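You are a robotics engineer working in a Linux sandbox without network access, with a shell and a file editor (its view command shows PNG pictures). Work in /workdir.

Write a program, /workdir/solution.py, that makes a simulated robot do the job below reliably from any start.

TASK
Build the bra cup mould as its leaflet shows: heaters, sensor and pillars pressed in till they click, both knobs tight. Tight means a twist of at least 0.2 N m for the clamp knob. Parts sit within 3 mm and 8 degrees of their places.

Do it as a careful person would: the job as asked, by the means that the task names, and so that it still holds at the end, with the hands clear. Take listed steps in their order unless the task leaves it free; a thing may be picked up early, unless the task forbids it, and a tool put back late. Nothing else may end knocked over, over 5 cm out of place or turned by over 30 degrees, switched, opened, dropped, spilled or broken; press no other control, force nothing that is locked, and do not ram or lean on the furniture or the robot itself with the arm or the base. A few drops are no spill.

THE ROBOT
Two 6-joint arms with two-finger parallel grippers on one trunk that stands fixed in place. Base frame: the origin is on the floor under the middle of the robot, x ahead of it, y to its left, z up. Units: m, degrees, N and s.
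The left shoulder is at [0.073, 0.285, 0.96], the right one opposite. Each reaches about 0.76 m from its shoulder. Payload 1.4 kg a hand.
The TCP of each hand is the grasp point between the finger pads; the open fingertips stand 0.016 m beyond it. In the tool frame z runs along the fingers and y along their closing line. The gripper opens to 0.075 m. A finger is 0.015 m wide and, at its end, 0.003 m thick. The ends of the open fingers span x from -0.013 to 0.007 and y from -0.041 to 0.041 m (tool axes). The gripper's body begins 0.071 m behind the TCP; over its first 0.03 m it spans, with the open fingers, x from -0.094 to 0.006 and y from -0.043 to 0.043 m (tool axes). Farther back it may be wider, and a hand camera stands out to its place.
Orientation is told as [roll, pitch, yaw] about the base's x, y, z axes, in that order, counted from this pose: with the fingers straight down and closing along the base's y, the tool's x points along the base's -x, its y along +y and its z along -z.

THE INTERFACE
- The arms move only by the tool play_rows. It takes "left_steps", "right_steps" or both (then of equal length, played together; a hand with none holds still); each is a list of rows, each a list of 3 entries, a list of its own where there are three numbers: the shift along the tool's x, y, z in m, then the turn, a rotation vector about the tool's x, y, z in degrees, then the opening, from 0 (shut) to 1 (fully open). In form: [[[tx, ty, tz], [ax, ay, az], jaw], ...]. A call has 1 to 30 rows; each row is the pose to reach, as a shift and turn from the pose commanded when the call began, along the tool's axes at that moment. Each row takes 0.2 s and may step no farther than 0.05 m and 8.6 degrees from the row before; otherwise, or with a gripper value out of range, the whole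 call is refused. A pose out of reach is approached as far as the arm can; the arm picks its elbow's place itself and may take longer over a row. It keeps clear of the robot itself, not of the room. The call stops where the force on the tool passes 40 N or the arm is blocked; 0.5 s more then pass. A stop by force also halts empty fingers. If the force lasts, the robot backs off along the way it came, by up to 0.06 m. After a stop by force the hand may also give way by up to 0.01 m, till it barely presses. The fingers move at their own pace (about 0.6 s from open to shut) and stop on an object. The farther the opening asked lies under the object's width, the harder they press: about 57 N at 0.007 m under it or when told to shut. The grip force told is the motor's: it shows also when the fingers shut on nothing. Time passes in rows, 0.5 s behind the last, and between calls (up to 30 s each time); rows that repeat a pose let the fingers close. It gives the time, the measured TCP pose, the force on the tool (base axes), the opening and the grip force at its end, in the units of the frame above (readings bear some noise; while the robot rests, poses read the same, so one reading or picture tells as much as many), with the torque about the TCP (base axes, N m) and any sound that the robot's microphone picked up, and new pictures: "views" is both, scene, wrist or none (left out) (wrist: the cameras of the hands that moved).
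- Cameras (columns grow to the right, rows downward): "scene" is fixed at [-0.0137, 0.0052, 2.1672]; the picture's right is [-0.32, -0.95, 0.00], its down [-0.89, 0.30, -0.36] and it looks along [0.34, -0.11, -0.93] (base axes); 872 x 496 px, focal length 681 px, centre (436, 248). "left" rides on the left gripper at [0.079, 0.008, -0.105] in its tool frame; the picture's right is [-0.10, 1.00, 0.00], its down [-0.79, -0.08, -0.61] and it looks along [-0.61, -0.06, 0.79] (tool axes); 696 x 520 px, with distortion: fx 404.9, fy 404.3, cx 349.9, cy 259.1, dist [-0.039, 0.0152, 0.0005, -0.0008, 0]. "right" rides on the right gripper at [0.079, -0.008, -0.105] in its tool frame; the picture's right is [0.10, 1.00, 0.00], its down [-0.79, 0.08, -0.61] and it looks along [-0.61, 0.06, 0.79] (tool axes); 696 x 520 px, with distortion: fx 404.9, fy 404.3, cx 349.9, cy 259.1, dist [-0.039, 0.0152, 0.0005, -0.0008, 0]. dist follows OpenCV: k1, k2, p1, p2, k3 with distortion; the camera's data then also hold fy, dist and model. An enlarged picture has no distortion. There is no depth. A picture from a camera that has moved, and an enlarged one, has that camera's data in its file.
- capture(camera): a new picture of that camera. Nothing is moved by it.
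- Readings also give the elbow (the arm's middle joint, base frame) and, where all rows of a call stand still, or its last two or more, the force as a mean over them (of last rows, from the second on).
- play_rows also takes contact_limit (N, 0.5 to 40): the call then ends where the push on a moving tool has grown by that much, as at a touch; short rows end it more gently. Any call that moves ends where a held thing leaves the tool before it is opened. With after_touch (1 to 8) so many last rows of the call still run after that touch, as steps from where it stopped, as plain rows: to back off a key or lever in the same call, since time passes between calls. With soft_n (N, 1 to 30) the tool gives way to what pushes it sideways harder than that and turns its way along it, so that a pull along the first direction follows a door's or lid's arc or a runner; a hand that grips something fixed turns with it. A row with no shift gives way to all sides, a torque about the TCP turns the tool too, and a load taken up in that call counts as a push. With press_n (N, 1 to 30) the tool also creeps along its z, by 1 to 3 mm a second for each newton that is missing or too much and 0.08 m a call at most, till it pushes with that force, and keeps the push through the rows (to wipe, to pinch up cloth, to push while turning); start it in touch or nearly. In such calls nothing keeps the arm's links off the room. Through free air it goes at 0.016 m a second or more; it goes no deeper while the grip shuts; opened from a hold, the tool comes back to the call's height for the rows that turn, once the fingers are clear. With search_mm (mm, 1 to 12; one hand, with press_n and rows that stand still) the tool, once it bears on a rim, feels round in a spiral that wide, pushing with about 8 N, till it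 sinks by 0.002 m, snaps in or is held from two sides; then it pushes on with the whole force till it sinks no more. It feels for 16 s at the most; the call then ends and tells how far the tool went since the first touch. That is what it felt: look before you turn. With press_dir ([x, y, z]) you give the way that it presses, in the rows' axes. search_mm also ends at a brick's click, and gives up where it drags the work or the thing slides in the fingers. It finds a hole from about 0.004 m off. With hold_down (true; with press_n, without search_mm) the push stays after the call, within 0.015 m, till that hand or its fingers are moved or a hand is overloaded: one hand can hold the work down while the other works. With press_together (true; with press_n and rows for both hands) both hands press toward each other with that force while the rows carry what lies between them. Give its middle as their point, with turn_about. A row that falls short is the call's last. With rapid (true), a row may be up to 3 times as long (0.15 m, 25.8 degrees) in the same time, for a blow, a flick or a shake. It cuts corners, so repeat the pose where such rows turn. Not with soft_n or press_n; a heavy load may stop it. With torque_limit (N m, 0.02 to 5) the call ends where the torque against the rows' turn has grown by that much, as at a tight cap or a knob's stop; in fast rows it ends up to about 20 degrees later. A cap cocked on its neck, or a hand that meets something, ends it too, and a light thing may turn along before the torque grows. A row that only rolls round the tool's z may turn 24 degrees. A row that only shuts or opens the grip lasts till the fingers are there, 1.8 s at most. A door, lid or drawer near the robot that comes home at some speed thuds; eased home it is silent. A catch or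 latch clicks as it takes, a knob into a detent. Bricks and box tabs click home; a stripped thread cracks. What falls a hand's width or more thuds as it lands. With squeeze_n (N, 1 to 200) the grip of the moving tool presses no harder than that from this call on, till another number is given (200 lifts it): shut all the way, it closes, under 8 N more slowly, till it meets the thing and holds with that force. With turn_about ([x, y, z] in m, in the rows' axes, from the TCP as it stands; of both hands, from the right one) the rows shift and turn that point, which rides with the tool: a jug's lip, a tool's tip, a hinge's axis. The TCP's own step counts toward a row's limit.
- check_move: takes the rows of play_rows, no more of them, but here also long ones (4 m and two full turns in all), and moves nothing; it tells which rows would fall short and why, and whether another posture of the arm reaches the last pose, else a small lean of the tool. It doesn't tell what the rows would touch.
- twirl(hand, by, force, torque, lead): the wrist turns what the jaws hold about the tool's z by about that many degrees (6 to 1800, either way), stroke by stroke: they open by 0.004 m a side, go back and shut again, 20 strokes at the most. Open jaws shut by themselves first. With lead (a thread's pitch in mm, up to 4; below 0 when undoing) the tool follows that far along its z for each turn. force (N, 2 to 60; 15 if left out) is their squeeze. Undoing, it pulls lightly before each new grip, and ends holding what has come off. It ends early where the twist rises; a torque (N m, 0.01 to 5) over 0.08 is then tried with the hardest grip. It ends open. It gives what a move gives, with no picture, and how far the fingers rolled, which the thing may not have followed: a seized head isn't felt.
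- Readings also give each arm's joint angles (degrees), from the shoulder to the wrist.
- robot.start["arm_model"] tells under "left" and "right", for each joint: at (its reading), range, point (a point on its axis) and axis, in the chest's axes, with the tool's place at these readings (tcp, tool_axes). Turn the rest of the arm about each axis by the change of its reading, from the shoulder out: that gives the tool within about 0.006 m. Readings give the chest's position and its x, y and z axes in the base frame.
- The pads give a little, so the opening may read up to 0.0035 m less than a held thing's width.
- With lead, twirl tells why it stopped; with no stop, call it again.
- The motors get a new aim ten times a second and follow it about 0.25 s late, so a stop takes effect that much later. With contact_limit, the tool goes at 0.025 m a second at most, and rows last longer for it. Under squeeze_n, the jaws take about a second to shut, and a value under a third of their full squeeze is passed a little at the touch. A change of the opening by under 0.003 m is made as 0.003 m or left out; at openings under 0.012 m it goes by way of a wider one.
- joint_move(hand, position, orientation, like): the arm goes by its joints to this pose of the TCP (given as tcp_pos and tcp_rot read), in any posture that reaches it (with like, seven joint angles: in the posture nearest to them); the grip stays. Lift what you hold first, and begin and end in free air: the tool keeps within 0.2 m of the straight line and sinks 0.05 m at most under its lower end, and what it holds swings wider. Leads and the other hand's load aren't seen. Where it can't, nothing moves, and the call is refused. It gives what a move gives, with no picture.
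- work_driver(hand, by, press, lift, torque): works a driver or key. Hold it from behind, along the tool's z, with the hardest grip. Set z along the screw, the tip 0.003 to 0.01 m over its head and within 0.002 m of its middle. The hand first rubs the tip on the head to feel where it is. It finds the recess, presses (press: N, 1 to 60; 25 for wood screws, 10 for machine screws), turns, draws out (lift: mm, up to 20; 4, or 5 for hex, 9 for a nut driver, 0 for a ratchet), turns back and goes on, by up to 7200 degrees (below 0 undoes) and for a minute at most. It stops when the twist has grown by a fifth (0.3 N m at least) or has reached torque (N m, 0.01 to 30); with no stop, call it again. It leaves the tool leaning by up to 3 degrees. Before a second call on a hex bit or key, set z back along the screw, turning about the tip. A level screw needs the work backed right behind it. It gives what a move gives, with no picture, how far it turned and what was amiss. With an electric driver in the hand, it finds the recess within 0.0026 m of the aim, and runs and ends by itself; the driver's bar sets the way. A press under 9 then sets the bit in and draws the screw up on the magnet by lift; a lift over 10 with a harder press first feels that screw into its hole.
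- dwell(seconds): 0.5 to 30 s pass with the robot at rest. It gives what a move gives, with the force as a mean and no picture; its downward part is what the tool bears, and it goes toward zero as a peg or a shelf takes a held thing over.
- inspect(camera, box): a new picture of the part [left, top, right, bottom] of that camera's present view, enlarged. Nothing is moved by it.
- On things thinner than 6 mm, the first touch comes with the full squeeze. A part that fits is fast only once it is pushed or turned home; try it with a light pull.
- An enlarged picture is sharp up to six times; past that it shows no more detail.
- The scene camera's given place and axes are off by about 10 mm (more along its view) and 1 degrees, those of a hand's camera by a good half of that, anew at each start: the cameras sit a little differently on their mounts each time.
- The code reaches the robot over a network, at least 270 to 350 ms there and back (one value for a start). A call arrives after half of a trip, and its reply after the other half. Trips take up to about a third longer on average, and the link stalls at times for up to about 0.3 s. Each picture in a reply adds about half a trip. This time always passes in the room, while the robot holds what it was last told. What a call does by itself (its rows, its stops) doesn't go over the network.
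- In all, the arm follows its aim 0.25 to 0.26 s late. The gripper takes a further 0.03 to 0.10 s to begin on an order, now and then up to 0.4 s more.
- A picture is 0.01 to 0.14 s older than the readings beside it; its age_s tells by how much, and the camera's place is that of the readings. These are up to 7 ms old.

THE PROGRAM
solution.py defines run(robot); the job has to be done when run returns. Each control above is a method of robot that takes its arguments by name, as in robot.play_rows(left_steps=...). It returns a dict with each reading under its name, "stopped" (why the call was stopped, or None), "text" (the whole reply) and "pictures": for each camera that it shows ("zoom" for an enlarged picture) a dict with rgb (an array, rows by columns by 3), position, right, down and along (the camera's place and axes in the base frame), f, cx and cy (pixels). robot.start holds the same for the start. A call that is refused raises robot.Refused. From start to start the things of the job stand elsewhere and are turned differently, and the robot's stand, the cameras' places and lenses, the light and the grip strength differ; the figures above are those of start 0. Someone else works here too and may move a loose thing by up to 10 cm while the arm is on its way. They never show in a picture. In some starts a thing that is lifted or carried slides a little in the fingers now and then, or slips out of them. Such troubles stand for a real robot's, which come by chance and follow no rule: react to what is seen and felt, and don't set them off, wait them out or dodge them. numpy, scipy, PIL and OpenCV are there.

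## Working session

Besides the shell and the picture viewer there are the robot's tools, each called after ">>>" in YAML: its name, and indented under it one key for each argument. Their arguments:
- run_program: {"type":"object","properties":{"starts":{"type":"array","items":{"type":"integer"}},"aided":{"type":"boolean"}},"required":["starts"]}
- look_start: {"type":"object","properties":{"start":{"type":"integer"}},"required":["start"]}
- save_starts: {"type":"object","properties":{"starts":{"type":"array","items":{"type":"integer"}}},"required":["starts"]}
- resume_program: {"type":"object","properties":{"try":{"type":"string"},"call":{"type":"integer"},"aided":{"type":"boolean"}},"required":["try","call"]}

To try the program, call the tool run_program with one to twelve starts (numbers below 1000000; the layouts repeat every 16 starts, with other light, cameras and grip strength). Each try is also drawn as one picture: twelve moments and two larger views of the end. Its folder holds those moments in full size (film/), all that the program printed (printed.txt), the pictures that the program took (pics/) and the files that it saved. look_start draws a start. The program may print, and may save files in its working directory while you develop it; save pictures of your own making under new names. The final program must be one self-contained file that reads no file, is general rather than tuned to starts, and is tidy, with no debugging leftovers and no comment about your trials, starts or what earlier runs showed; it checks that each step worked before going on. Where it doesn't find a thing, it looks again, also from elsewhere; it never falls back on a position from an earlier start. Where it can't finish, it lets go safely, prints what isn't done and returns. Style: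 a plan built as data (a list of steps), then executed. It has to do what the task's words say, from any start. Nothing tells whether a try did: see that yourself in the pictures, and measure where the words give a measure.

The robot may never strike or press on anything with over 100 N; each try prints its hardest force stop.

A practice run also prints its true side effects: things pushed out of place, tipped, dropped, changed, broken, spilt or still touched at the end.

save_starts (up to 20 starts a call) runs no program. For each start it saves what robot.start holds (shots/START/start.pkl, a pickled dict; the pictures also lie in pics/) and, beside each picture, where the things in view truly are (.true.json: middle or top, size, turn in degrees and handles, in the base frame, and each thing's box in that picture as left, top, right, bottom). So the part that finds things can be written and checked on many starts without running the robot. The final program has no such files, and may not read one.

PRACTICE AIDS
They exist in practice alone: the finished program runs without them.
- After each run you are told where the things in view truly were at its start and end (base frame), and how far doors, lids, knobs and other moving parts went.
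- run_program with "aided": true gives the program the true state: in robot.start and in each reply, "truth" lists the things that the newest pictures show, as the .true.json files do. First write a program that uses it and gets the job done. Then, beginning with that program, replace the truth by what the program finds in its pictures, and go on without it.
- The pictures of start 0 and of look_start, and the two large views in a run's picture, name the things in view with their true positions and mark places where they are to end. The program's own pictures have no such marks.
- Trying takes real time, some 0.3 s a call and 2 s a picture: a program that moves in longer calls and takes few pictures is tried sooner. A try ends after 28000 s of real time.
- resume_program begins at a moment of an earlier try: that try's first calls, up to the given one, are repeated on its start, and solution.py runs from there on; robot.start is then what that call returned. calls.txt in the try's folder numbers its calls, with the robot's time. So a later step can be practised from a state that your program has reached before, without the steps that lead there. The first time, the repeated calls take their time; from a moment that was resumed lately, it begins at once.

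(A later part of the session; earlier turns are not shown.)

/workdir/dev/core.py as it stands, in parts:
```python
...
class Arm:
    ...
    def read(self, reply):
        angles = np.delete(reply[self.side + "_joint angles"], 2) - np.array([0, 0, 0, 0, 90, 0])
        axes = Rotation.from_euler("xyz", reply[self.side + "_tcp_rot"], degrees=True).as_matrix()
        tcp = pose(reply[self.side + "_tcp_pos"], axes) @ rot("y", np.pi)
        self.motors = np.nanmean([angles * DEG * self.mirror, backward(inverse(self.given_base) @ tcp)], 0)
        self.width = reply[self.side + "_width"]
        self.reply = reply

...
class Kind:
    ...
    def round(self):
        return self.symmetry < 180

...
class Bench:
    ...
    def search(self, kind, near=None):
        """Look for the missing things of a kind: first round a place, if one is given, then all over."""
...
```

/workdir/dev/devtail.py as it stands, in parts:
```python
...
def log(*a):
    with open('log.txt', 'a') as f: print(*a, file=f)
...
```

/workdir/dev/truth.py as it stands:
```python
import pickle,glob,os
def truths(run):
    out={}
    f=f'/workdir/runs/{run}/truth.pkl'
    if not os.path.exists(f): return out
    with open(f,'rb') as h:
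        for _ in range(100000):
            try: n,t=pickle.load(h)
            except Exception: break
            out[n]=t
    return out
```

```bash
cd /workdir; awk '/^   #648 /,/^   #715 /' runs/053_start102/log.txt | cut -c1-170; ls runs/053_start102/p6[5-9]*.pic runs/053_start102/p70*.pic; cat dev/aimv.py | head -40
```

```text
   #648 t1730.3 play_rows r n1 p[0.5006, -0.0329, 0.837] F[1.4, -0.1, -1.2] w0.0246 g54.4 
   #649 t1731.5 play_rows r n1 p[0.5007, -0.0331, 0.8369] F[-0.3, -0.5, -0.4] w0.0437 g0.0 
   #650 t1733.6 play_rows r n5 p[0.474, -0.0457, 0.885] F[0.6, -0.9, -0.3] w0.0437 g0.1 
CHECKPOINT 650
STEP fit knob 2 of 2 650 cpu 234 wall 3664 MB 231 288
plan knob 2.7 12 0r2:0.0 1r2:0.2
   #651 t1738.4 play_rows r n16 p[0.2478, -0.1114, 0.8411] F[0.4, -0.7, 1.1] w0.0745 g0.1 
   #652 capture {'camera': 'right'}
recheck knob 0.82 0.84 90 1.0 [-2.3  2.3 -3.1  0.1 -0.1  2.2]
   #653 t1741.2 play_rows r n6 p[0.2591, -0.1142, 0.8167] F[2.3, 2.0, -0.6] w0.0437 g0.1 
   #654 capture {'camera': 'right'}
recheck knob 0.66 0.93 115 1.0 [ 0.6  1.4 -2.3 -0.2  0.1  2.2]
   #655 t1743.6 play_rows r n3 p[0.2593, -0.1151, 0.7826] F[0.3, 0.4, 1.2] w0.0437 g0.1 
   #656 t1745.5 play_rows r n5 p[0.2584, -0.1145, 0.7572] F[-0.9, 0.2, 0.3] w0.0437 g0.0 
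seize knob right miss [ 0.3  0.2  1.2 -0.3  0.4 -0. ] tilt 0
   #657 t1747.2 play_rows r n1 p[0.2583, -0.1142, 0.7569] F[0.7, 0.1, 3.6] w0.0246 g54.2 
   #658 t1748.9 play_rows r n4 p[0.2595, -0.1128, 0.7816] F[0.6, -0.5, -2.2] w0.0246 g54.3 
   #659 t1753.5 play_rows r n18 p[0.3795, -0.0379, 0.8692] F[-0.4, 0.4, 0.1] w0.0246 g54.2 
   #660 capture {'camera': 'right'}
host plate 0.79 304 [-1.   1.7  1.6  0.3 -0.1 -0.6]
   #661 inspect {'camera': 'left', 'box': [166.16639181039025, 59.93414348357909, 434.1865532856582, 260.17909171222755]}
watch plate 0.72 731 [-0.5  0.3  1.1 -0.5 -0.1  0.2]
held knob 0.82 130 [-0.7 -0.1  4.4  0.   0.1  0. ] aside 1 endon 0
   #662 t1757.1 play_rows r n1 p[0.3761, -0.0333, 0.8668] F[1.3, 2.1, 0.2] w0.0246 g53.4 
   #663 t1758.2 play_rows r n1 p[0.3754, -0.0334, 0.8567] F[0.1, 0.3, 0.2] w0.0246 g53.4 
   #664 t1760.7 play_rows r n8 p[0.3743, -0.0352, 0.8449] F[0.4, 0.5, 6.7] w0.0246 g54.3 
peck 0 [-1.9  0.1 -4.6] drift [0. 0. 0.]
   #665 t1762.1 play_rows r n3 p[0.3744, -0.0355, 0.8441] F[-0.7, 0.8, 12.9] w0.0246 g53.6 
peck 0 [-1.7  0.2 -4.3] drift [0. 0. 0.]
   #666 t1763.6 play_rows r n3 p[0.3741, -0.0351, 0.8447] F[0.6, 0.8, 8.8] w0.0246 g53.7 
lowered 2.4
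put knob height 2.4 heard 
   #667 t1764.6 play_rows r n1 p[0.374, -0.0346, 0.8462] F[-1.1, -0.7, 0.2] w0.0246 g53.4 
   #668 t1767.5 play_rows r n9 p[0.374, -0.0351, 0.9013] F[0.1, -0.5, -1.4] w0.0437 g0.0 
   #669 capture {'camera': 'right'}
host plate 0.81 257 [-0.5  0.5 -1.5 -0.1  0.   0. ]
sits knob 0.22 114 [ 0.6 -0.1 -3.8] 0.1
   #670 t1770.9 play_rows r n8 p[0.3573, -0.0264, 0.9179] F[-0.9, -1.4, -0.4] w0.0745 g0.0 
   #671 capture {'camera': 'right'}
host plate 0.76 460 [ 1.5  0.1  0.   0.1 -0.4  0. ]
sits knob 0.2 91 [ 0.1 -0.4 -2.2] 0.1
   #672 t1778.5 play_rows r n29 p[0.3984, -0.084, 0.9198] F[1.1, -0.2, 0.6] w0.0745 g0.0 
   #673 capture {'camera': 'right'}
host plate 0.81 367 [-1.4  0.   1.1 -0.2  0.2 -0.1]
sits knob 0.12 85 [-0.7 -0.4 -2. ] 0.2
   #674 t1781.9 play_rows r n8 p[0.4032, -0.0771, 0.9659] F[-0.4, -0.1, -0.5] w0.0745 g0.1 
   #675 capture {'camera': 'right'}
host plate 0.78 446 [-0.7 -0.8 -0.6 -0.3  0.2  0.2]
sits knob 0.21 73 [ 0.  -0.7 -1.4] 0.1
TROUBLE 675 fit knob 2 of 2 : the knob is not in its seat @ fit_part
   #676 t1783.8 play_rows r n1 p[0.4035, -0.077, 0.9657] F[-0.8, -0.8, 0.3] w0.0745 g0.0 
   #677 t1784.9 play_rows r n1 p[0.4034, -0.077, 0.9658] F[-0.5, 0.5, -0.5] w0.0745 g0.0 
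   #678 t1788.5 play_rows r n12 p[0.2956, -0.0783, 0.974] F[-0.7, -0.1, -0.3] w0.0745 g0.0 
   #679 capture {'camera': 'right'}
host plate 0.76 563 [ 0.7 -0.3  0.9 -0.1 -0.1 -0.5]
   #680 t1793.4 play_rows r n13 p[0.3324, -0.1387, 0.9653] F[0.5, 0.3, 0.4] w0.0745 g0.1 
   #681 capture {'camera': 'right'}
host plate 0.73 496 [ 0.1  0.6 -0.7  0.2 -0.   0.3]
   #682 t1797.8 play_rows r n11 p[0.4193, -0.2769, 0.9452] F[-0.3, 0.7, -0.8] w0.0745 g0.2 
   #683 capture {'camera': 'right'}
host plate 0.77 515 [-0.8  0.3 -0.5 -0.2  0.   0.1]
   #684 t1802.8 play_rows r n14 p[0.3956, -0.1154, 0.8677] F[0.6, -0.5, -1.0] w0.0745 g0.0 
   #685 capture {'camera': 'right'}
recheck knob 0.49 0.48 118 1.0 [  0.3   4.6  -0.7   0.1  -0.1 -96.9]
sift knob 0.96 True [387. -74. 823.]
plan knob 3.7 44 0r2:1.0 1r2:0.2
   #686 t1811.8 play_rows r n29 p[0.3427, -0.1007, 0.8625] F[-1.0, -0.8, -1.2] w0.0745 g0.0 
   #687 t1814.8 play_rows r n11 p[0.3797, -0.0606, 0.8941] F[-2.0, -1.9, -1.0] w0.0745 g0.1 
   #688 capture {'camera': 'right'}
recheck knob 0.54 0.57 100 1.0 [ 0.5  0.2 -3.3  0.  -0.   2.2]
   #689 t1817.0 play_rows r n3 p[0.3865, -0.0694, 0.8888] F[-0.8, -0.1, -1.0] w0.0437 g0.1 
   #690 capture {'camera': 'right'}
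recheck knob 0.74 0.77 86 1.0 [-0.4  0.3 -5.2 -0.3 -0.2  2.1]
   #691 t1819.4 play_rows r n3 p[0.386, -0.0687, 0.8533] F[0.5, 1.3, 0.8] w0.0437 g0.1 
   #692 t1821.3 play_rows r n5 p[0.3868, -0.0679, 0.83] F[0.2, 0.6, 3.2] w0.0437 g0.1 
seize knob right miss [-1.7 -0.3  0.   0.2 -0.1 -0. ] tilt 0
   #693 t1822.5 play_rows r n1 p[0.3864, -0.0688, 0.8299] F[0.2, 0.2, 2.8] w0.0246 g53.5 
   #694 t1824.2 play_rows r n4 p[0.3855, -0.0692, 0.8529] F[0.2, -0.1, -1.4] w0.0246 g53.4 
   #695 t1826.3 play_rows r n6 p[0.3737, -0.031, 0.8709] F[0.9, -0.2, -0.2] w0.0246 g54.4 
   #696 capture {'camera': 'right'}
host plate 0.76 294 [ 1.7  0.1  1.6  0.6  0.1 -0.2]
   #697 inspect {'camera': 'left', 'box': [166.609054822803, 59.96243806033182, 434.76992366578935, 260.3125124832527]}
watch plate 0.71 729 [-1.2 -0.1  0.8 -0.6 -0.   0.3]
held knob 0.62 141 [-2.1  0.   4.  -0.   0.9  0. ] aside 1 endon 0
   #698 t1829.7 play_rows r n1 p[0.3771, -0.034, 0.8671] F[-0.2, -0.2, 1.8] w0.0246 g54.1 
   #699 t1830.8 play_rows r n1 p[0.3768, -0.0343, 0.8609] F[-0.3, -0.8, 1.0] w0.0246 g53.7 
   #700 t1833.2 play_rows r n8 p[0.3737, -0.0353, 0.8443] F[-0.7, 0.8, 3.1] w0.0246 g54.3 
peck 0 [-2.9 -0.5 -6.6] drift [0. 0. 0.]
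   #701 t1834.7 play_rows r n3 p[0.3739, -0.0352, 0.8432] F[-1.4, -0.1, 12.8] w0.0246 g54.5 
peck 0 [-2.7  0.1 -6.2] drift [0. 0. 0.]
   #702 t1835.9 play_rows r n2 p[0.3742, -0.0351, 0.844] F[0.2, 1.3, 7.7] w0.0246 g54.4 
lowered 0.5
put knob height 0.5 heard 
   #703 t1836.9 play_rows r n1 p[0.3742, -0.0353, 0.8447] F[-2.6, -2.5, -1.0] w0.0246 g54.3 
   #704 t1839.8 play_rows r n9 p[0.3755, -0.0374, 0.8999] F[-0.3, 0.0, -0.5] w0.0437 g0.0 
   #705 capture {'camera': 'right'}
host plate 0.82 268 [-0.9 -0.6 -1.4 -0.2  0.1  0.1]
sits knob 0.13 115 [ 0.1 -0.5 -3.6] 0.1
   #706 t1844.3 play_rows r n14 p[0.3426, -0.0298, 0.9028] F[0.5, 0.8, 0.4] w0.0745 g0.0 
   #707 capture {'camera': 'right'}
host plate 0.78 363 [ 0.1 -1.5  0.3 -0.6  0.1 -0. ]
sits knob 0.27 92 [-0.8 -1.2 -1.5] 0.4
   #708 t1848.5 play_rows r n12 p[0.3305, -0.0642, 0.9197] F[0.6, 1.7, -0.1] w0.0745 g0.2 
   #709 capture {'camera': 'right'}
host plate 0.78 467 [-0.2  0.8 -0.7  0.4 -0.2  0.2]
sits knob 0.18 100 [0.3 0.3 2.6] 0.1
   #710 t1851.9 play_rows r n9 p[0.3296, -0.0554, 0.9649] F[0.8, -1.5, -0.7] w0.0745 g0.0 
   #711 capture {'camera': 'right'}
host plate 0.79 472 [ 0.4 -0.1  0.7 -0.   0.1 -0.1]
sits knob 0.19 74 [-0.3 -0.3 -1.5] 0.1
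TROUBLE 711 fit knob 2 of 2 : the knob is not in its seat @ fit_part
   #712 t1853.8 play_rows r n1 p[0.3305, -0.0561, 0.9651] F[-0.4, 0.2, -0.6] w0.0745 g0.2 
   #713 t1854.8 play_rows r n1 p[0.3301, -0.0556, 0.9651] F[-0.4, -1.0, -0.2] w0.0745 g0.2 
   #714 t1858.8 play_rows r n14 p[0.3157, -0.132, 0.9024] F[-1.3, -1.2, -0.1] w0.0745 g0.0 
   #715 capture {'camera': 'right'}
runs/053_start102/p65.pic
runs/053_start102/p652.pic
runs/053_start102/p654.pic
runs/053_start102/p660.pic
runs/053_start102/p661.pic
runs/053_start102/p669.pic
runs/053_start102/p67.pic
runs/053_start102/p671.pic
runs/053_start102/p673.pic
runs/053_start102/p675.pic
runs/053_start102/p679.pic
runs/053_start102/p681.pic
runs/053_start102/p683.pic
runs/053_start102/p685.pic
runs/053_start102/p688.pic
runs/053_start102/p690.pic
runs/053_start102/p696.pic
runs/053_start102/p697.pic
runs/053_start102/p70.pic
runs/053_start102/p705.pic
runs/053_start102/p707.pic
runs/053_start102/p709.pic
"""dev/aimv.py RUN:n ...: own and watcher pictures round the held thing, with the fit"""
import sys; sys.path[:0]=['/workdir/dev']
from aims import *
def crop(p,pt,half,items,others,size=330):
    u=p.project(pt[None])[0]; k=size/2/(half/p.pixel_size(pt)); M=np.array([[k,0,size/2-k*u[0]],[0,k,size/2-k*u[1]]])
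    im=cv2.warpAffine(p.rgb,M,(size,size),flags=cv2.INTER_CUBIC)
    for shape,T in items:
        pts,px,n,sg=shape.trace(p,T,others)
        if len(px)<2: continue
        gap,st=p.edges(px,n,sg,2.0)
        for v,g,s in zip(px@M[:,:2].T+M[:,2],gap,st): cv2.circle(im,tuple(int(x) for x in v*8),10,(0,255,0) if abs(g)<1 and s>0.6*EDGE else (255,0,255),-1,cv2.LINE_AA,3)
    return im
if __name__=='__main__':
    ims=[]
    for a in sys.argv[1:]:
        run,n=a.split(':'); run=run if '_' in run else '047_start'+run; n=int(n); B,arm,place,pics=replay(run,n,load(run).last_pictures); seen=[]
        real=solution.sight_held; solution.sight_held=lambda arm,ps,o:(seen.extend(ps),real(arm,ps,o))
        take_aim(B,arm,place); solution.sight_held=real
        T=held_pose(arm); kind=arm.held.kind
        for p in (seen+seen)[:2]:
            ims.append((a,crop(p,(T@shift(z=kind.length/4))[:3,3],max(0.04,kind.length*.6,kind.size*.8),[(kind.shape,T),(PLATE.shape,B.mould.pose)],Solids())))
    sheet(ims,4)
```

```bash
cd /workdir; awk '/^   #645 /,/^   #693 /' runs/053_start108/log.txt | grep -v "^   #" | cut -c1-130; echo;  awk '/^   #713 /,/^   #765 /' runs/053_start108/log.txt | grep -v "^   #" | cut -c1-130; echo; awk '/^   #592 /,/^   #639 /' runs/053_start111/log.txt | grep -v "^   #" | cut -c1-130;  awk '/^   #725 /,/^   #745 /' runs/053_start111/log.txt | grep -v "^   #" | cut -c1-130
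```

```text
seize knob right miss [-0.6  0.4  2.6 -0.2  0.2 -0.4] tilt 20
host plate 0.56 311 [-1.1  0.   1.5  0.1 -0.1  0.2]
watch plate 0.63 807 [-1.8 -2.9 -1.4 -0.3  0.  -0.8]
held knob 0.78 154 [-0.1  0.1  3.3 -0.1  0.4  0. ] aside 1 endon 0
peck 0 [-1.1 -2.7 -2. ] drift [0. 0. 0.]
peck 0 [-0.9 -2.  -1.7] drift [0. 0. 0.]
peck 1 [ 0.8  0.3 -0.6] drift [-0.3 -0.7  0. ]
peck 2 [-0.4 -0.3 -0.8] drift [-0.1 -0.6  0. ]
peck 3 [ 0.9  1.6 -0.3] drift [-0.2 -0.6  0. ]
host plate 0.56 308 [-0.6 -0.6 -1.6 -0.1 -0.  -0.3]
watch plate 0.62 838 [-1.3 -1.8  0.4 -0.2  0.1 -0.5]
held knob 0.79 154 [-0.1  0.1  3.2  0.1  0.5 -0. ] aside 1 endon 0
peck 4 [ 0.8 -0.5 -0.4] drift [-0.  -0.4  0. ]
peck 5 [ 0.4 -1.6 -0.8] drift [ 0.  -0.5  0. ]
peck 6 [-0.4  1.1 -0.2] drift [ 0.2 -0.8  0. ]
peck 7 [-0.5  2.9  0. ] drift [ 0.1 -0.5  0. ]
peck 8 [-0.8  0.1  0.2] drift [-0.1 -0.1  0. ]
host plate 0.57 322 [-0.1 -1.3 -0.2 -0.  -0.1 -0.2]
watch plate 0.64 846 [-1.  -0.4  0.3 -0.2  0.2 -0.3]
held knob 0.81 154 [-0.1  0.1  3.2 -0.   0.4  0. ] aside 1 endon 0
peck 9 [ 2.6  0.6 -0.7] drift [-0.  -0.1  0. ]
peck 10 [0.6 2.7 0.2] drift [0.2 0.1 0. ]
peck 11 [-1.  -4.4 -0.3] drift [0.4 0.3 0. ]
peck 12 [ 1.5 -0.1 -0.1] drift [ 0.3 -0.1  0. ]
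peck 13 [-1.5 -0.1 -0.1] drift [ 0.3 -0.3  0. ]
peck 14 [ 1.3 -2.1  0. ] drift [ 0.3 -0.4  0. ]
host plate 0.58 334 [-0.1  0.8 -0.4 -0.1 -0.   0.1]
watch plate 0.64 851 [-1.  -1.3  0.7 -0.   0.2 -0.4]
held knob 0.78 154 [-0.1  0.1  3.  -0.1  0.2  0. ] aside 1 endon 0
peck 15 [ 1.8  0.1 -0.8] drift [ 0.4 -0.4  0. ]
peck 16 [-2.8 -0.8  0.9] drift [ 0.6 -0.8  0. ]
peck 17 [ 0.8  4.1 -0.8] drift [ 0.5 -0.7  0. ]
peck 18 [-2.6  3.  -0. ] drift [0.2 0.1 0. ]
peck 19 [-0.1 -3.3 -0.1] drift [0.  0.2 0. ]

seize knob right miss [ 2.1 -0.3  0.8 -0.1  0.1  0.6] tilt 20
host plate 0.62 331 [-1.6 -0.3  0.5  0.   0.1  0.2]
watch plate 0.64 857 [ 0.6 -0.6 -2.1  0.  -0.1 -0.3]
held knob 0.65 160 [ 0.7  0.1  3.3 -0.1  0.7  0. ] aside 1 endon 0
peck 0 [-3.1 -1.4 -1.3] drift [0. 0. 0.]
peck 1 [ 0.5  0.5 -0.2] drift [-1.  -0.5  0. ]
peck 2 [ 1.9  2.1 -1.5] drift [-0.9 -0.3  0. ]
peck 3 [ 0.3  0.1 -0.2] drift [-0.5  0.1  0. ]
host plate 0.64 331 [-0.  -1.5 -0.1 -0.   0.1 -0.3]
watch plate 0.64 857 [ 0.4  1.  -2.1  0.1 -0.1 -0.1]
held knob 0.66 159 [ 0.7  0.1  3.2 -0.1  0.5  0. ] aside 1 endon 0
peck 4 [-0.4 -0.1 -1. ] drift [-0.5  0.1  0. ]
peck 5 [ 1.4 -1.7 -0.5] drift [-0.7  0.1  0. ]
peck 6 [ 0.6 -0.5 -0.2] drift [-0.3 -0.3  0. ]
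peck 7 [-0.6  1.7 -0. ] drift [-0.3 -0.2  0. ]
peck 8 [-1.2 -1.3 -0.1] drift [-0.5 -0.1  0. ]
host plate 0.63 334 [-0.4  1.5  0.   0.   0.1  0.2]
watch plate 0.63 863 [ 0.8 -0.4 -2.   0.1 -0.3 -0.3]
held knob 0.7 157 [ 0.7  0.1  3.1 -0.   0.4  0. ] aside 1 endon 0
peck 9 [ 0.4 -0.2 -1.7] drift [-0.5 -0.3  0. ]
peck 10 [ 1.5 -1.3  0.2] drift [-0.6 -0.2  0. ]
peck 11 [ 0.1 -2.5  0. ] drift [-0.3 -0.6  0. ]
peck 12 [2.5 2.4 0.4] drift [-0.1 -0.8  0. ]
peck 13 [-1.5 -0.7  0.1] drift [-0.  -0.5  0. ]
peck 14 [-0.3  1.3  0.5] drift [ 0.1 -0.7  0. ]
host plate 0.62 334 [-0.9  0.5 -0.4  0.   0.1  0.4]
watch plate 0.66 873 [ 1.6 -1.  -1.8  0.  -0.4 -0.7]
held knob 0.71 156 [ 0.7  0.   2.8  0.1  0.1 -0. ] aside 1 endon 0
peck 15 [ 2.9  0.3 -0.7] drift [-0.1 -0.2  0. ]
peck 16 [-3.3  1.4  0.4] drift [ 0.2 -0.5  0. ]
peck 17 [ 3.9  0.2 -7.8] drift [ 0.  -0.1  0. ]
peck 17 [ 4.9 -1.1 -7.2] drift [ 0.  -0.1  0. ]
lowered -0.3
put knob height -0.3 heard 
host plate 0.7 288 [ 1.8 -0.7 -0.4  0.  -0.1 -0.3]
sits knob 0.85 130 [ 2.2  1.2 -1.4] 1.1
host plate 0.54 504 [-0.8 -0.7 -0.7  0.   0.2  0.1]

seize knob right miss [-1.5  0.7 -0.9 -0.2 -0.1  0.3] tilt 20
host plate 0.61 363 [-1.1 -1.9  1.1  0.1  0.4 -0. ]
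watch plate 0.58 745 [-0.4 -1.5 -0.5 -0.5 -0.4 -0.6]
held knob 0.84 160 [-1.2  0.1  1.5  0.1  0.3 -0.1] aside 1 endon 0
peck 0 [-0.6 -1.1 -1.4] drift [0. 0. 0.]
peck 1 [-1.2  0.6  0.4] drift [-0.2 -0.4  0. ]
peck 2 [ 0.2 -1.1 -0.7] drift [-0.5 -0.2  0. ]
peck 3 [-0.1 -0.1 -0.3] drift [-0.5 -0.4  0. ]
host plate 0.65 371 [-1.2  0.1  0.6 -0.1  0.1  0.1]
watch plate 0.59 753 [ 0.9 -1.7 -1.1 -0.4 -0.5 -0.7]
held knob 0.82 160 [-1.2  0.1  1.5  0.1  0.  -0. ] aside 1 endon 0
peck 4 [ 0.9  0.9 -1.1] drift [-0.5 -0.4  0. ]
peck 5 [-1.2  0.1 -0.9] drift [-0.4 -0.3  0. ]
peck 6 [ 0.  -0.8 -1.1] drift [-0.5 -0.4  0. ]
peck 7 [1.6 1.3 0.6] drift [-0.5 -0.4  0. ]
peck 8 [-0.2  1.4 -0.5] drift [-0.4 -0.3  0. ]
host plate 0.68 367 [ 0.3 -0.5 -0.1 -0.   0.1 -0.1]
watch plate 0.58 756 [ 1.1 -1.3 -1.1 -0.4 -0.6 -0.6]
held knob 0.86 161 [-1.2  0.1  1.4  0.1 -0.1 -0.1] aside 1 endon 0
peck 9 [-0.6  2.1 -1.6] drift [-0.2  0.   0. ]
peck 10 [-0.5  1.3 -0.3] drift [-0.5  0.5  0. ]
peck 11 [ 0.4 -1.8 -0.2] drift [-0.5  0.5  0. ]
peck 12 [ 3.6 -1.1  0.2] drift [-0.3  0.4  0. ]
peck 13 [-3.6  2.1  0.4] drift [-0.   0.1  0. ]
peck 14 [ 2.8 -3.2 -0.4] drift [-0.3  0.3  0. ]
host plate 0.69 368 [-0.4  0.6 -0.1 -0.1 -0.1  0.1]
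watch plate 0.59 758 [ 1.7 -1.9 -1.1 -0.3 -0.6 -0.7]
held knob 0.79 158 [-1.3  0.1  1.3  0.1 -0.5 -0. ] aside 1 endon 0
peck 15 [ 0.8  1.6 -1.1] drift [0.  0.1 0. ]
peck 16 [-2.8 -0.7 -0.2] drift [0. 0. 0.]
peck 17 [ 2.7 -1.3 -0.5] drift [-0.1  0.1  0. ]
peck 18 [-1.5  3.1  0.2] drift [-0. -0.  0.]
peck 19 [ 0.3 -4.5 -0.6] drift [-0.   0.1  0. ]
seize knob right miss [-0.9 -1.2  0.3  0.1 -0.1  0.1] tilt 20
host plate 0.74 304 [-1.4  1.  -0.7 -0.   0.3  0.1]
watch plate 0.58 744 [-0.1 -4.3 -0.  -0.3 -0.4 -0.6]
held knob 0.69 148 [0.7 0.2 0.1 0.1 0.8 0. ] aside 1 endon 1
peck 0 [ 0.1 -1.  -0.3] drift [0. 0. 0.]
peck 1 [ 1.6 -0.  -7.2] drift [ 0.  -0.3  0. ]
peck 1 [ 1.6  0.6 -7.4] drift [ 0.  -0.3  0. ]
lowered -0.9
put knob height -0.9 heard 
host plate 0.62 367 [ 1.4 -0.4 -0.1  0.   0.  -0. ]
sits knob 0.89 105 [ 1.1  0.3 -5.1] 0.7
host plate 0.48 533 [-2.9  0.1  1.3  0.4 -0.1  0.1]
```

```bash
cd /workdir; cat dev/aims.py | head -30; sed -i 's/lambda arm,ps,o:(seen.extend(ps),real(arm,ps,o))/lambda arm,ps,o,d=0:(seen.extend(ps),real(arm,ps,o,d))/; s/take_aim(B,arm,place)/take_aim(B,arm,place,0)/' dev/aimv.py; ls runs/053_start102/aim6* runs/053_start108/aim6[4-9]* runs/053_start111/aim59* runs/053_start110/aim8[3-4]*; python3 dev/aimv.py 053_start102:659 053_start102:695 053_start108:648 053_start111:595
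```

```text
"""replay take_aim on stored pictures and compare with the truth: dev/aims.py RUN... [kinds]"""
import sys; sys.path[:0]=['/workdir/dev']
from world import *
from truth import truths
import os,re
NAME={'heater':'heater cartridge','sensor':'heat sensor','pillar':'guide pillar','spring':'die spring','knob':'clamp knob','die':'cup die','frame':'clamp frame'}
def plate_truth(run):
    s=int(run.split('start')[1]); p=LAY[s%16]['plate'][:2,3]; return shift(round((p[0]-.44)/.05)*.05+.44,round((p[1]-.015)/.05)*.05+.015,PLATE_TOP)
def replay(run,n,last):
    B=undump(f'/workdir/runs/{run}/aim{n}.pkl'); arm,place=B.aim; B.last_pictures=last; pics=[]
    class R: pass
    for a in B.arms:
        a.robot=R(); a.robot.n=n
        def look(k=n+1): p=P(run,k); pics.append(p); return p.at(p.place)
        def zoom(c,k=n+2): p=P(run,k); pics.append(p); return p.at(p.place)
        a.look,a.zoom=look,zoom
    return B,arm,place,pics
def aims(run): return sorted(int(f.split('/aim')[-1][:-4]) for f in glob.glob(f'/workdir/runs/{run}/aim*.pkl'))
def error(run,T,n,B,arm):
    kind=arm.held.kind; Pt=plate_truth(run); est=inverse(B.mould.pose)@held_pose(arm)
    c=(est@shift(z=kind.length/2))[:3,3]
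    cs=[(apply(inverse(Pt),np.array([t['centre']]))[0],t) for k in (n+1,n+2) for t in T.get(k,[]) if t['name']==NAME[kind.name]]
    if not cs: return None
    tc,t=min(cs,key=lambda x:np.linalg.norm(x[0]-c))
    return (c-tc)/MM, np.arccos(est[2,2])/DEG, t['tilt']
solution.keep=lambda *a:None; solution.note_aim=lambda *a:None
if __name__=='__main__':
    runs=[a for a in sys.argv[1:] if 'start' in a]; kinds=[a for a in sys.argv[1:] if 'start' not in a] or list(NAME)
    for run in runs:
        T=truths(run); last=load(run).last_pictures; out={}
runs/053_start102/aim659.pkl
runs/053_start102/aim695.pkl
runs/053_start108/aim649.pkl
runs/053_start108/aim660.pkl
runs/053_start108/aim671.pkl
runs/053_start108/aim683.pkl
runs/053_start108/aim696.pkl
runs/053_start110/aim835.pkl
runs/053_start110/aim849.pkl
runs/053_start111/aim596.pklTraceback (most recent call last):
  File "/workdir/dev/aimv.py", line 16, in <module>
    run,n=a.split(':'); run=run if '_' in run else '047_start'+run; n=int(n); B,arm,place,pics=replay(run,n,load(run).last_pictures); seen=[]
                                                                                               ~~~~~~^^^^^^^^^^^^^^^^^^^^^^^^^^^^^^^
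  File "/workdir/dev/aims.py", line 10, in replay
    B=undump(f'/workdir/runs/{run}/aim{n}.pkl'); arm,place=B.aim; B.last_pictures=last; pics=[]
  File "/workdir/solution.py", line 2887, in undump
    return U(open(name, 'rb')).load()
             ~~~~^^^^^^^^^^^^
FileNotFoundError: [Errno 2] No such file or directory: '/workdir/runs/053_start108/aim648.pkl'
```

```bash
cd /workdir; python3 dev/aimv.py 053_start102:659 053_start102:695 053_start108:649 053_start111:596 053_start110:835 053_start108:671
```

```text
(no output)
```

View /workdir/tmp/m.png

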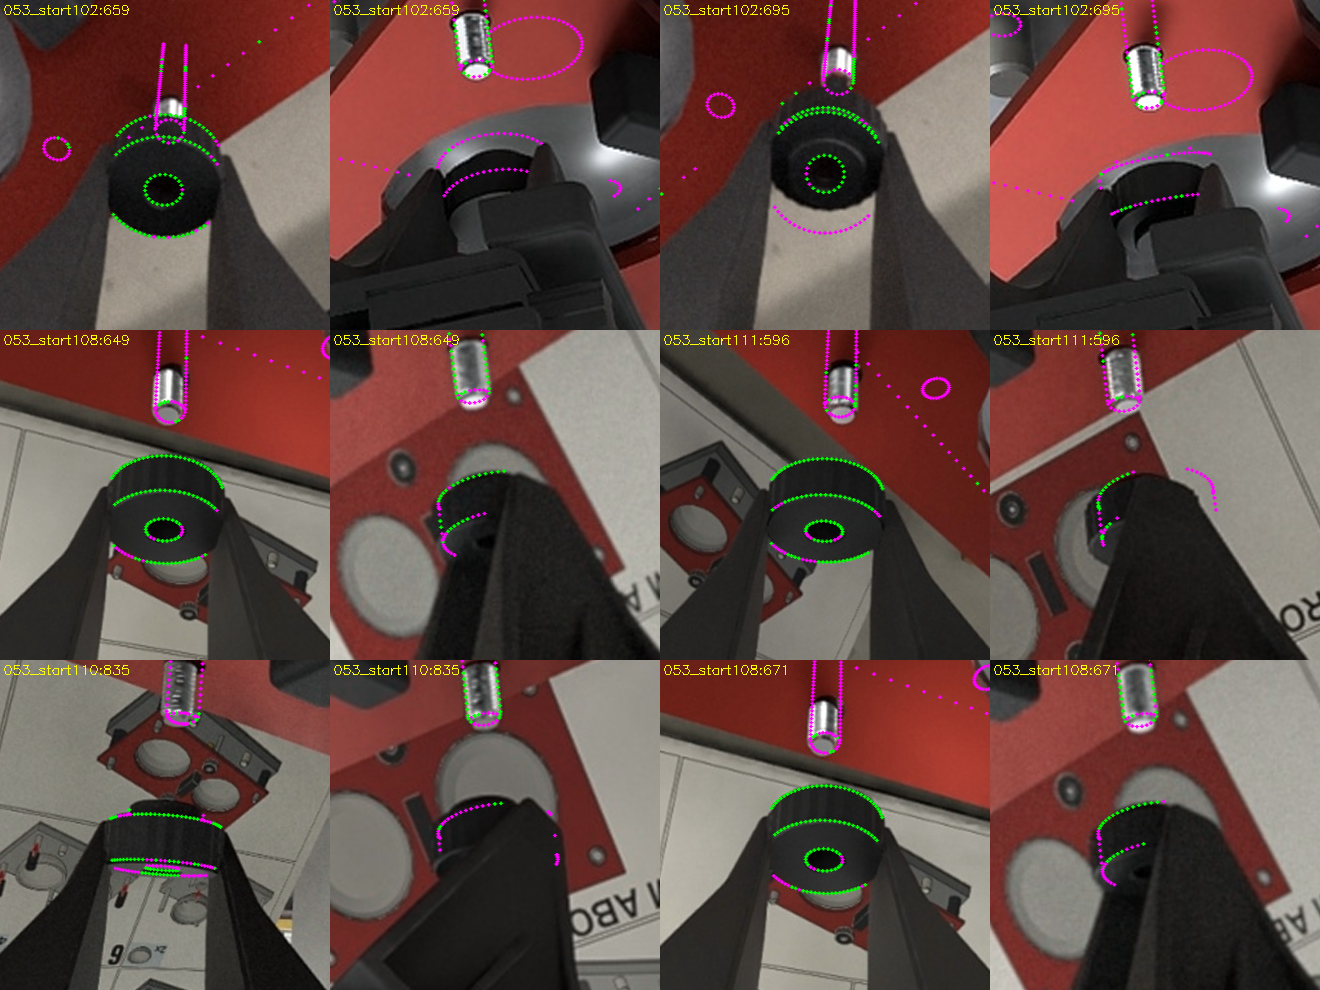

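```bash
cd /workdir; cat > tmp/kn.py <<'E'
import re,glob,numpy as np
def nums(l): return [float(v) for v in re.findall(r'-?\d+\.?\d*',l)]
for f in sorted(glob.glob('runs/049*/log.txt')+glob.glob('runs/053*/log.txt')):
    L=open(f).read().split('\n')
    for i,l in enumerate(L):
        if l.startswith('seize knob'):
            held=None;pk=[];end='';pos=None;sits=''
            for x in L[i+1:i+400]:
                if x.startswith('held') and held is None: held=nums(x)
                if x.startswith('peck'): pk.append(nums(x))
                m=re.search(r'p\[(.*?)\]',x)
                if m and pk and pos is None: pos=m[1]
                if x.startswith('sits'): sits=x[10:]; break
                if x.startswith(('TROUBLE','seize')): end='FAIL' if x[0]=='T' else ''; break
            if pk:
                rims=[p[3] for p in pk if p[0]<pk[-1][0]]
                print(f[5:-8].replace('start',''),l.split()[2][0],'t'+l.split()[-1],'x',pos.split(',')[0],'held',held[2:5],held[-2],'n',int(pk[-1][0]),'at',pk[-1][1:4],'rim',np.median(rims).round(1) if rims else '',end,sits)
E
python3 tmp/kn.py; sed -n 30,50p dev/aims.py
```

```text
049_19 r t20 x 0.5484 held [0.5, 0.6, 2.3] 1.0 n 19 at [0.5, -3.4, -0.3] rim -0.4 FAIL 
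049_19 r t20 x 0.5501 held [-1.8, 0.6, 0.7] 1.0 n 17 at [4.3, 1.8, -6.7] rim -0.7  0.86 131 [ 2.9  0.3 -2.3] 1.6
049_19 r t20 x 0.4251 held [-1.9, 0.5, 3.5] 1.0 n 0 at [2.6, 1.7, -8.3] rim   0.98 130 [ 2.2 -0.  -1.1] 0.6
049_22 r t20 x 0.4981 held [0.1, -0.1, 3.0] 1.0 n 4 at [1.8, 3.2, -5.7] rim 0.0  0.97 121 [ 1.2  2.3 -1.5] 1.5
049_22 r t0 x 0.3753 held [0.3, -0.1, 4.1] 1.0 n 19 at [-1.7, -1.6, -0.5] rim -0.3 FAIL 
049_22 r t0 x 0.3766 held [-1.7, -0.2, 3.6] 1.0 n 13 at [-3.2, 3.0, -7.0] rim -0.2  0.88 120 [-1.4  1.3 -1.8] 1.1
049_23 r t10 x 0.5026 held [-1.0, 0.5, 2.1] 1.0 n 1 at [2.2, 2.6, -7.1] rim -0.4  0.9 118 [ 1.1  1.3 -0.8] 0.9
049_23 r t10 x 0.3822 held [2.5, 0.8, -0.0] 1.0 n 17 at [2.7, 1.2, -6.7] rim -0.2  0.99 120 [ 2.1  0.9 -2.7] 1.2
049_24 l t20 x 0.552 held [3.2, -0.1, 0.7] 1.0 n 4 at [3.4, -2.0, -7.3] rim -0.6  0.92 126 [ 2.2 -1.7 -1.6] 1.6
049_24 l t10 x 0.4223 held [-0.6, 0.1, -0.4] 0.0 n 0 at [0.0, -1.7, -4.2] rim   0.95 103 [-0.7 -0.2 -4.4] 0.8
049_25 r t36 x 0.6479 held [0.3, -0.1, 1.0] 1.0 n 0 at [2.8, -0.4, -4.2] rim   0.81 132 [1.8 0.3 0. ] 1.0
049_25 r t10 x 0.5305 held [0.5, -0.2, 2.1] 1.0 n 0 at [2.1, 0.9, -8.4] rim   0.98 127 [ 1.4  0.2 -2.6] 1.2
049_26 r t20 x 0.5001 held [-1.1, 0.4, 2.3] 1.0 n 17 at [3.9, 1.4, -6.0] rim 0.0  0.81 128 [ 2.5  0.2 -1.3] 1.0
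049_26 r t0 x 0.3809 held [-3.8, 0.6, 3.8] 1.0 n 1 at [-1.6, 2.6, -7.2] rim -2.0  0.88 123 [-0.7  0.5 -2.5] 0.9
049_30 r t44 x 0.6388 held [1.0, -0.3, -3.5] 1.0 n 5 at [-0.4, -1.3, -4.9] rim -0.5  0.77 128 [0.5 0.3 0.9] 0.6
049_30 l t42 x 0.4996 held [5.1, 0.9, 1.7] 1.0 n 0 at [-2.4, -3.8, -7.7] rim   0.81 136 [ 0.7 -0.2  0.3] 0.6
049_31 r t20 x 0.5007 held [-0.1, 0.0, 2.9] 1.0 n 10 at [-1.0, 6.2, -5.9] rim -0.2  0.88 128 [ 0.6  2.7 -1. ] 1.5
049_31 r t10 x 0.3687 held [-1.0, 0.5, -0.7] 0.0 n 0 at [-2.5, 3.3, -5.9] rim   0.9 107 [-1.3  0.6 -3.5] 0.9
049_34 r t36 x 0.6444 held [-0.0, -0.2, -0.4] 1.0 n 0 at [0.4, 1.2, -4.1] rim   0.79 130 [1.4 0.9 0.4] 1.1
049_34 r t10 x 0.5272 held [-0.3, -0.3, 2.9] 1.0 n 0 at [1.9, 2.1, -6.9] rim   0.96 126 [ 2.   0.6 -2.7] 1.0
049_37 r t10 x 0.5532 held [-2.4, -0.4, 1.8] 1.0 n 1 at [2.2, 2.6, -7.2] rim -1.9  0.91 128 [ 1.3  1.3 -2.1] 0.8
049_37 r t30 x 0.4255 held [0.3, -0.4, -1.3] 1.0 n 1 at [2.1, 1.1, -6.8] rim -0.7  0.9 132 [ 2.   0.4 -0.9] 0.3
049_61 r t10 x 0.504 held [-0.1, 0.3, 2.8] 1.0 n 0 at [1.0, 2.2, -8.1] rim   0.98 129 [ 0.8  1.2 -1.8] 1.1
049_61 r t10 x 0.3699 held [0.2, 0.0, 0.1] 0.0 n 0 at [-1.4, 2.2, -5.9] rim   0.86 108 [-1.6  0.3 -5. ] 0.6
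053_102 r t20 x 0.4966 held [-1.5, -0.1, 2.6] 1.0 n 7 at [4.3, 1.0, -6.2] rim -0.2  0.93 118 [ 2.   0.9 -1.5] 1.6
053_102 r t0 x 0.3744 held [-0.7, -0.1, 4.4] 1.0 n 0 at [-1.7, 0.2, -4.3] rim   0.22 114 [ 0.6 -0.1 -3.8] 0.1
053_102 r t0 x 0.3739 held [-2.1, 0.0, 4.0] 1.0 n 0 at [-2.7, 0.1, -6.2] rim   0.13 115 [ 0.1 -0.5 -3.6] 0.1
053_103 r t10 x 0.5044 held [0.3, 0.4, -0.7] 1.0 n 0 at [2.4, 0.0, -6.8] rim   0.88 137 [ 1.2  0.5 -1.9] 0.7
053_103 r t0 x 0.3792 held [-0.7, 0.4, 1.8] 1.0 n 5 at [-2.3, 1.8, -7.0] rim -1.6  0.9 132 [-1.6  1.1 -2.7] 1.2
053_104 l t20 x 0.5507 held [0.5, -0.1, 1.8] 1.0 n 0 at [1.8, -1.3, -6.7] rim   0.93 131 [ 1.5 -1.5 -2.1] 1.2
053_104 l t10 x 0.4252 held [2.6, 0.0, 5.1] 1.0 n 2 at [2.0, -1.4, -6.8] rim -1.9  1.0 129 [ 1.1 -1.  -3.2] 1.0
053_105 r t36 x 0.6471 held [0.2, 0.2, -0.2] 1.0 n 2 at [0.9, 0.6, -4.3] rim -3.5  0.87 126 [1.6 1.2 0.2] 1.3
053_105 r t10 x 0.5286 held [0.5, 0.1, 3.1] 1.0 n 1 at [2.7, 1.7, -6.4] rim -1.3  0.98 122 [ 2.1  0.8 -2.3] 1.2
053_106 r t20 x 0.5034 held [0.9, 0.2, 1.4] 1.0 n 1 at [1.7, -0.2, -6.3] rim 0.9  0.85 141 [ 0.9  1.  -1.3] 1.1
053_106 r t0 x 0.3829 held [-2.5, 0.2, 4.2] 1.0 n 11 at [-1.4, 0.1, -6.1] rim -0.3  0.91 135 [-1.9  0.8 -2.6] 1.6
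053_108 r t20 x 0.5471 held [-0.1, 0.1, 3.3] 1.0 n 19 at [-0.1, -3.3, -0.1] rim -0.3 FAIL 
053_108 r t20 x 0.5462 held [0.7, 0.1, 3.3] 1.0 n 17 at [4.9, -1.1, -7.2] rim -0.2  0.85 130 [ 2.2  1.2 -1.4] 1.1
053_108 r t36 x 0.4209 held [0.7, 0.2, 0.9] 1.0 n 2 at [3.0, -0.6, -6.2] rim 0.2  0.89 131 [ 2.2 -0.9 -0.3] 0.7
053_110 r t47 x 0.6536 held [3.6, 0.1, -3.2] 1.0 n 19 at [0.3, -1.7, -1.0] rim -0.4 FAIL 
053_110 r t47 x 0.6482 held [2.6, 0.2, -0.1] 1.0 n 19 at [-2.4, -4.6, 1.9] rim -0.2 FAIL 
053_110 r t47 x 0.6522 held [1.4, 0.1, -2.9] 1.0 n 2 at [-1.0, 1.1, -5.1] rim 0.4  0.66 135 [ 0.5 -0.8  1.2] 0.8
053_110 r t30 x 0.5287 held [1.9, -0.3, 0.5] 1.0 n 0 at [2.0, 1.8, -4.6] rim   0.93 139 [ 2.   1.  -0.5] 0.9
053_111 r t20 x 0.5009 held [-1.2, 0.1, 1.5] 1.0 n 19 at [0.3, -4.5, -0.6] rim -0.4 FAIL 
053_111 r t20 x 0.4993 held [-2.2, 0.1, 0.9] 1.0 n 19 at [-1.0, -2.3, 0.6] rim -0.1 FAIL 
053_111 r t20 x 0.4987 held [0.7, 0.2, 0.1] 1.0 n 1 at [1.6, 0.6, -7.4] rim -0.3  0.89 105 [ 1.1  0.3 -5.1] 0.7
053_111 r t10 x 0.3743 held [-1.1, 0.3, -0.7] 0.0 n 1 at [0.4, 2.1, -6.6] rim 1.7  0.93 111 [-0.9  0.7 -4.3] 1.0
053_113 r t36 x 0.5902 held [-1.4, -0.0, 1.2] 1.0 n 0 at [2.1, 5.6, -4.8] rim   0.75 131 [1.3 0.9 0.6] 0.9
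053_113 r t20 x 0.4678 held [-0.8, -0.2, 2.1] 1.0 n 0 at [2.7, 0.1, -8.0] rim   0.98 128 [ 1.7  1.  -2. ] 0.9
053_114 r t36 x 0.65 held [2.4, 0.0, -1.3] 1.0 n 0 at [1.7, 1.0, -4.3] rim   0.78 122 [ 1.4  0.7 -0.4] 1.2
053_114 r t10 x 0.5265 held [-0.7, -0.0, -1.7] 1.0 n 7 at [2.9, -0.4, -6.2] rim -0.3  0.94 122 [ 1.6  0.6 -2.4] 0.9
053_115 r t20 x 0.5507 held [0.5, -0.6, 2.5] 1.0 n 0 at [1.8, 2.9, -7.8] rim   0.9 129 [ 1.4  1.5 -2.2] 1.2
053_115 r t20 x 0.4211 held [-1.9, -0.5, 0.9] 1.0 n 7 at [1.2, 4.3, -6.8] rim -0.2  0.92 131 [ 1.1  1.2 -2.5] 1.2
        T=truths(run); last=load(run).last_pictures; out={}
        for n in aims(run):
            B,arm,place,pics=replay(run,n,last)
            if arm.held.kind.name not in kinds or place.host is not B.mould: continue
            logs=[]; solution.log=lambda *a: logs.append(a)
            try: take_aim(B,arm,place)
            except Exception as e: print(n,'X',e); continue
            e=error(run,T,n,B,arm); h=[l for l in logs if l[0]=='held'][0]
            if e: out.setdefault(arm.held.kind.name,[]).append(f'{n}{arm.side[0]}{"" if h[6] else "*"}({e[0][0]:.1f},{e[0][1]:.1f},{e[0][2]:.1f};{e[1]:.0f}/{e[2]})')
        for k,v in out.items(): print(run[4:],k,' '.join(v),flush=True)
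```

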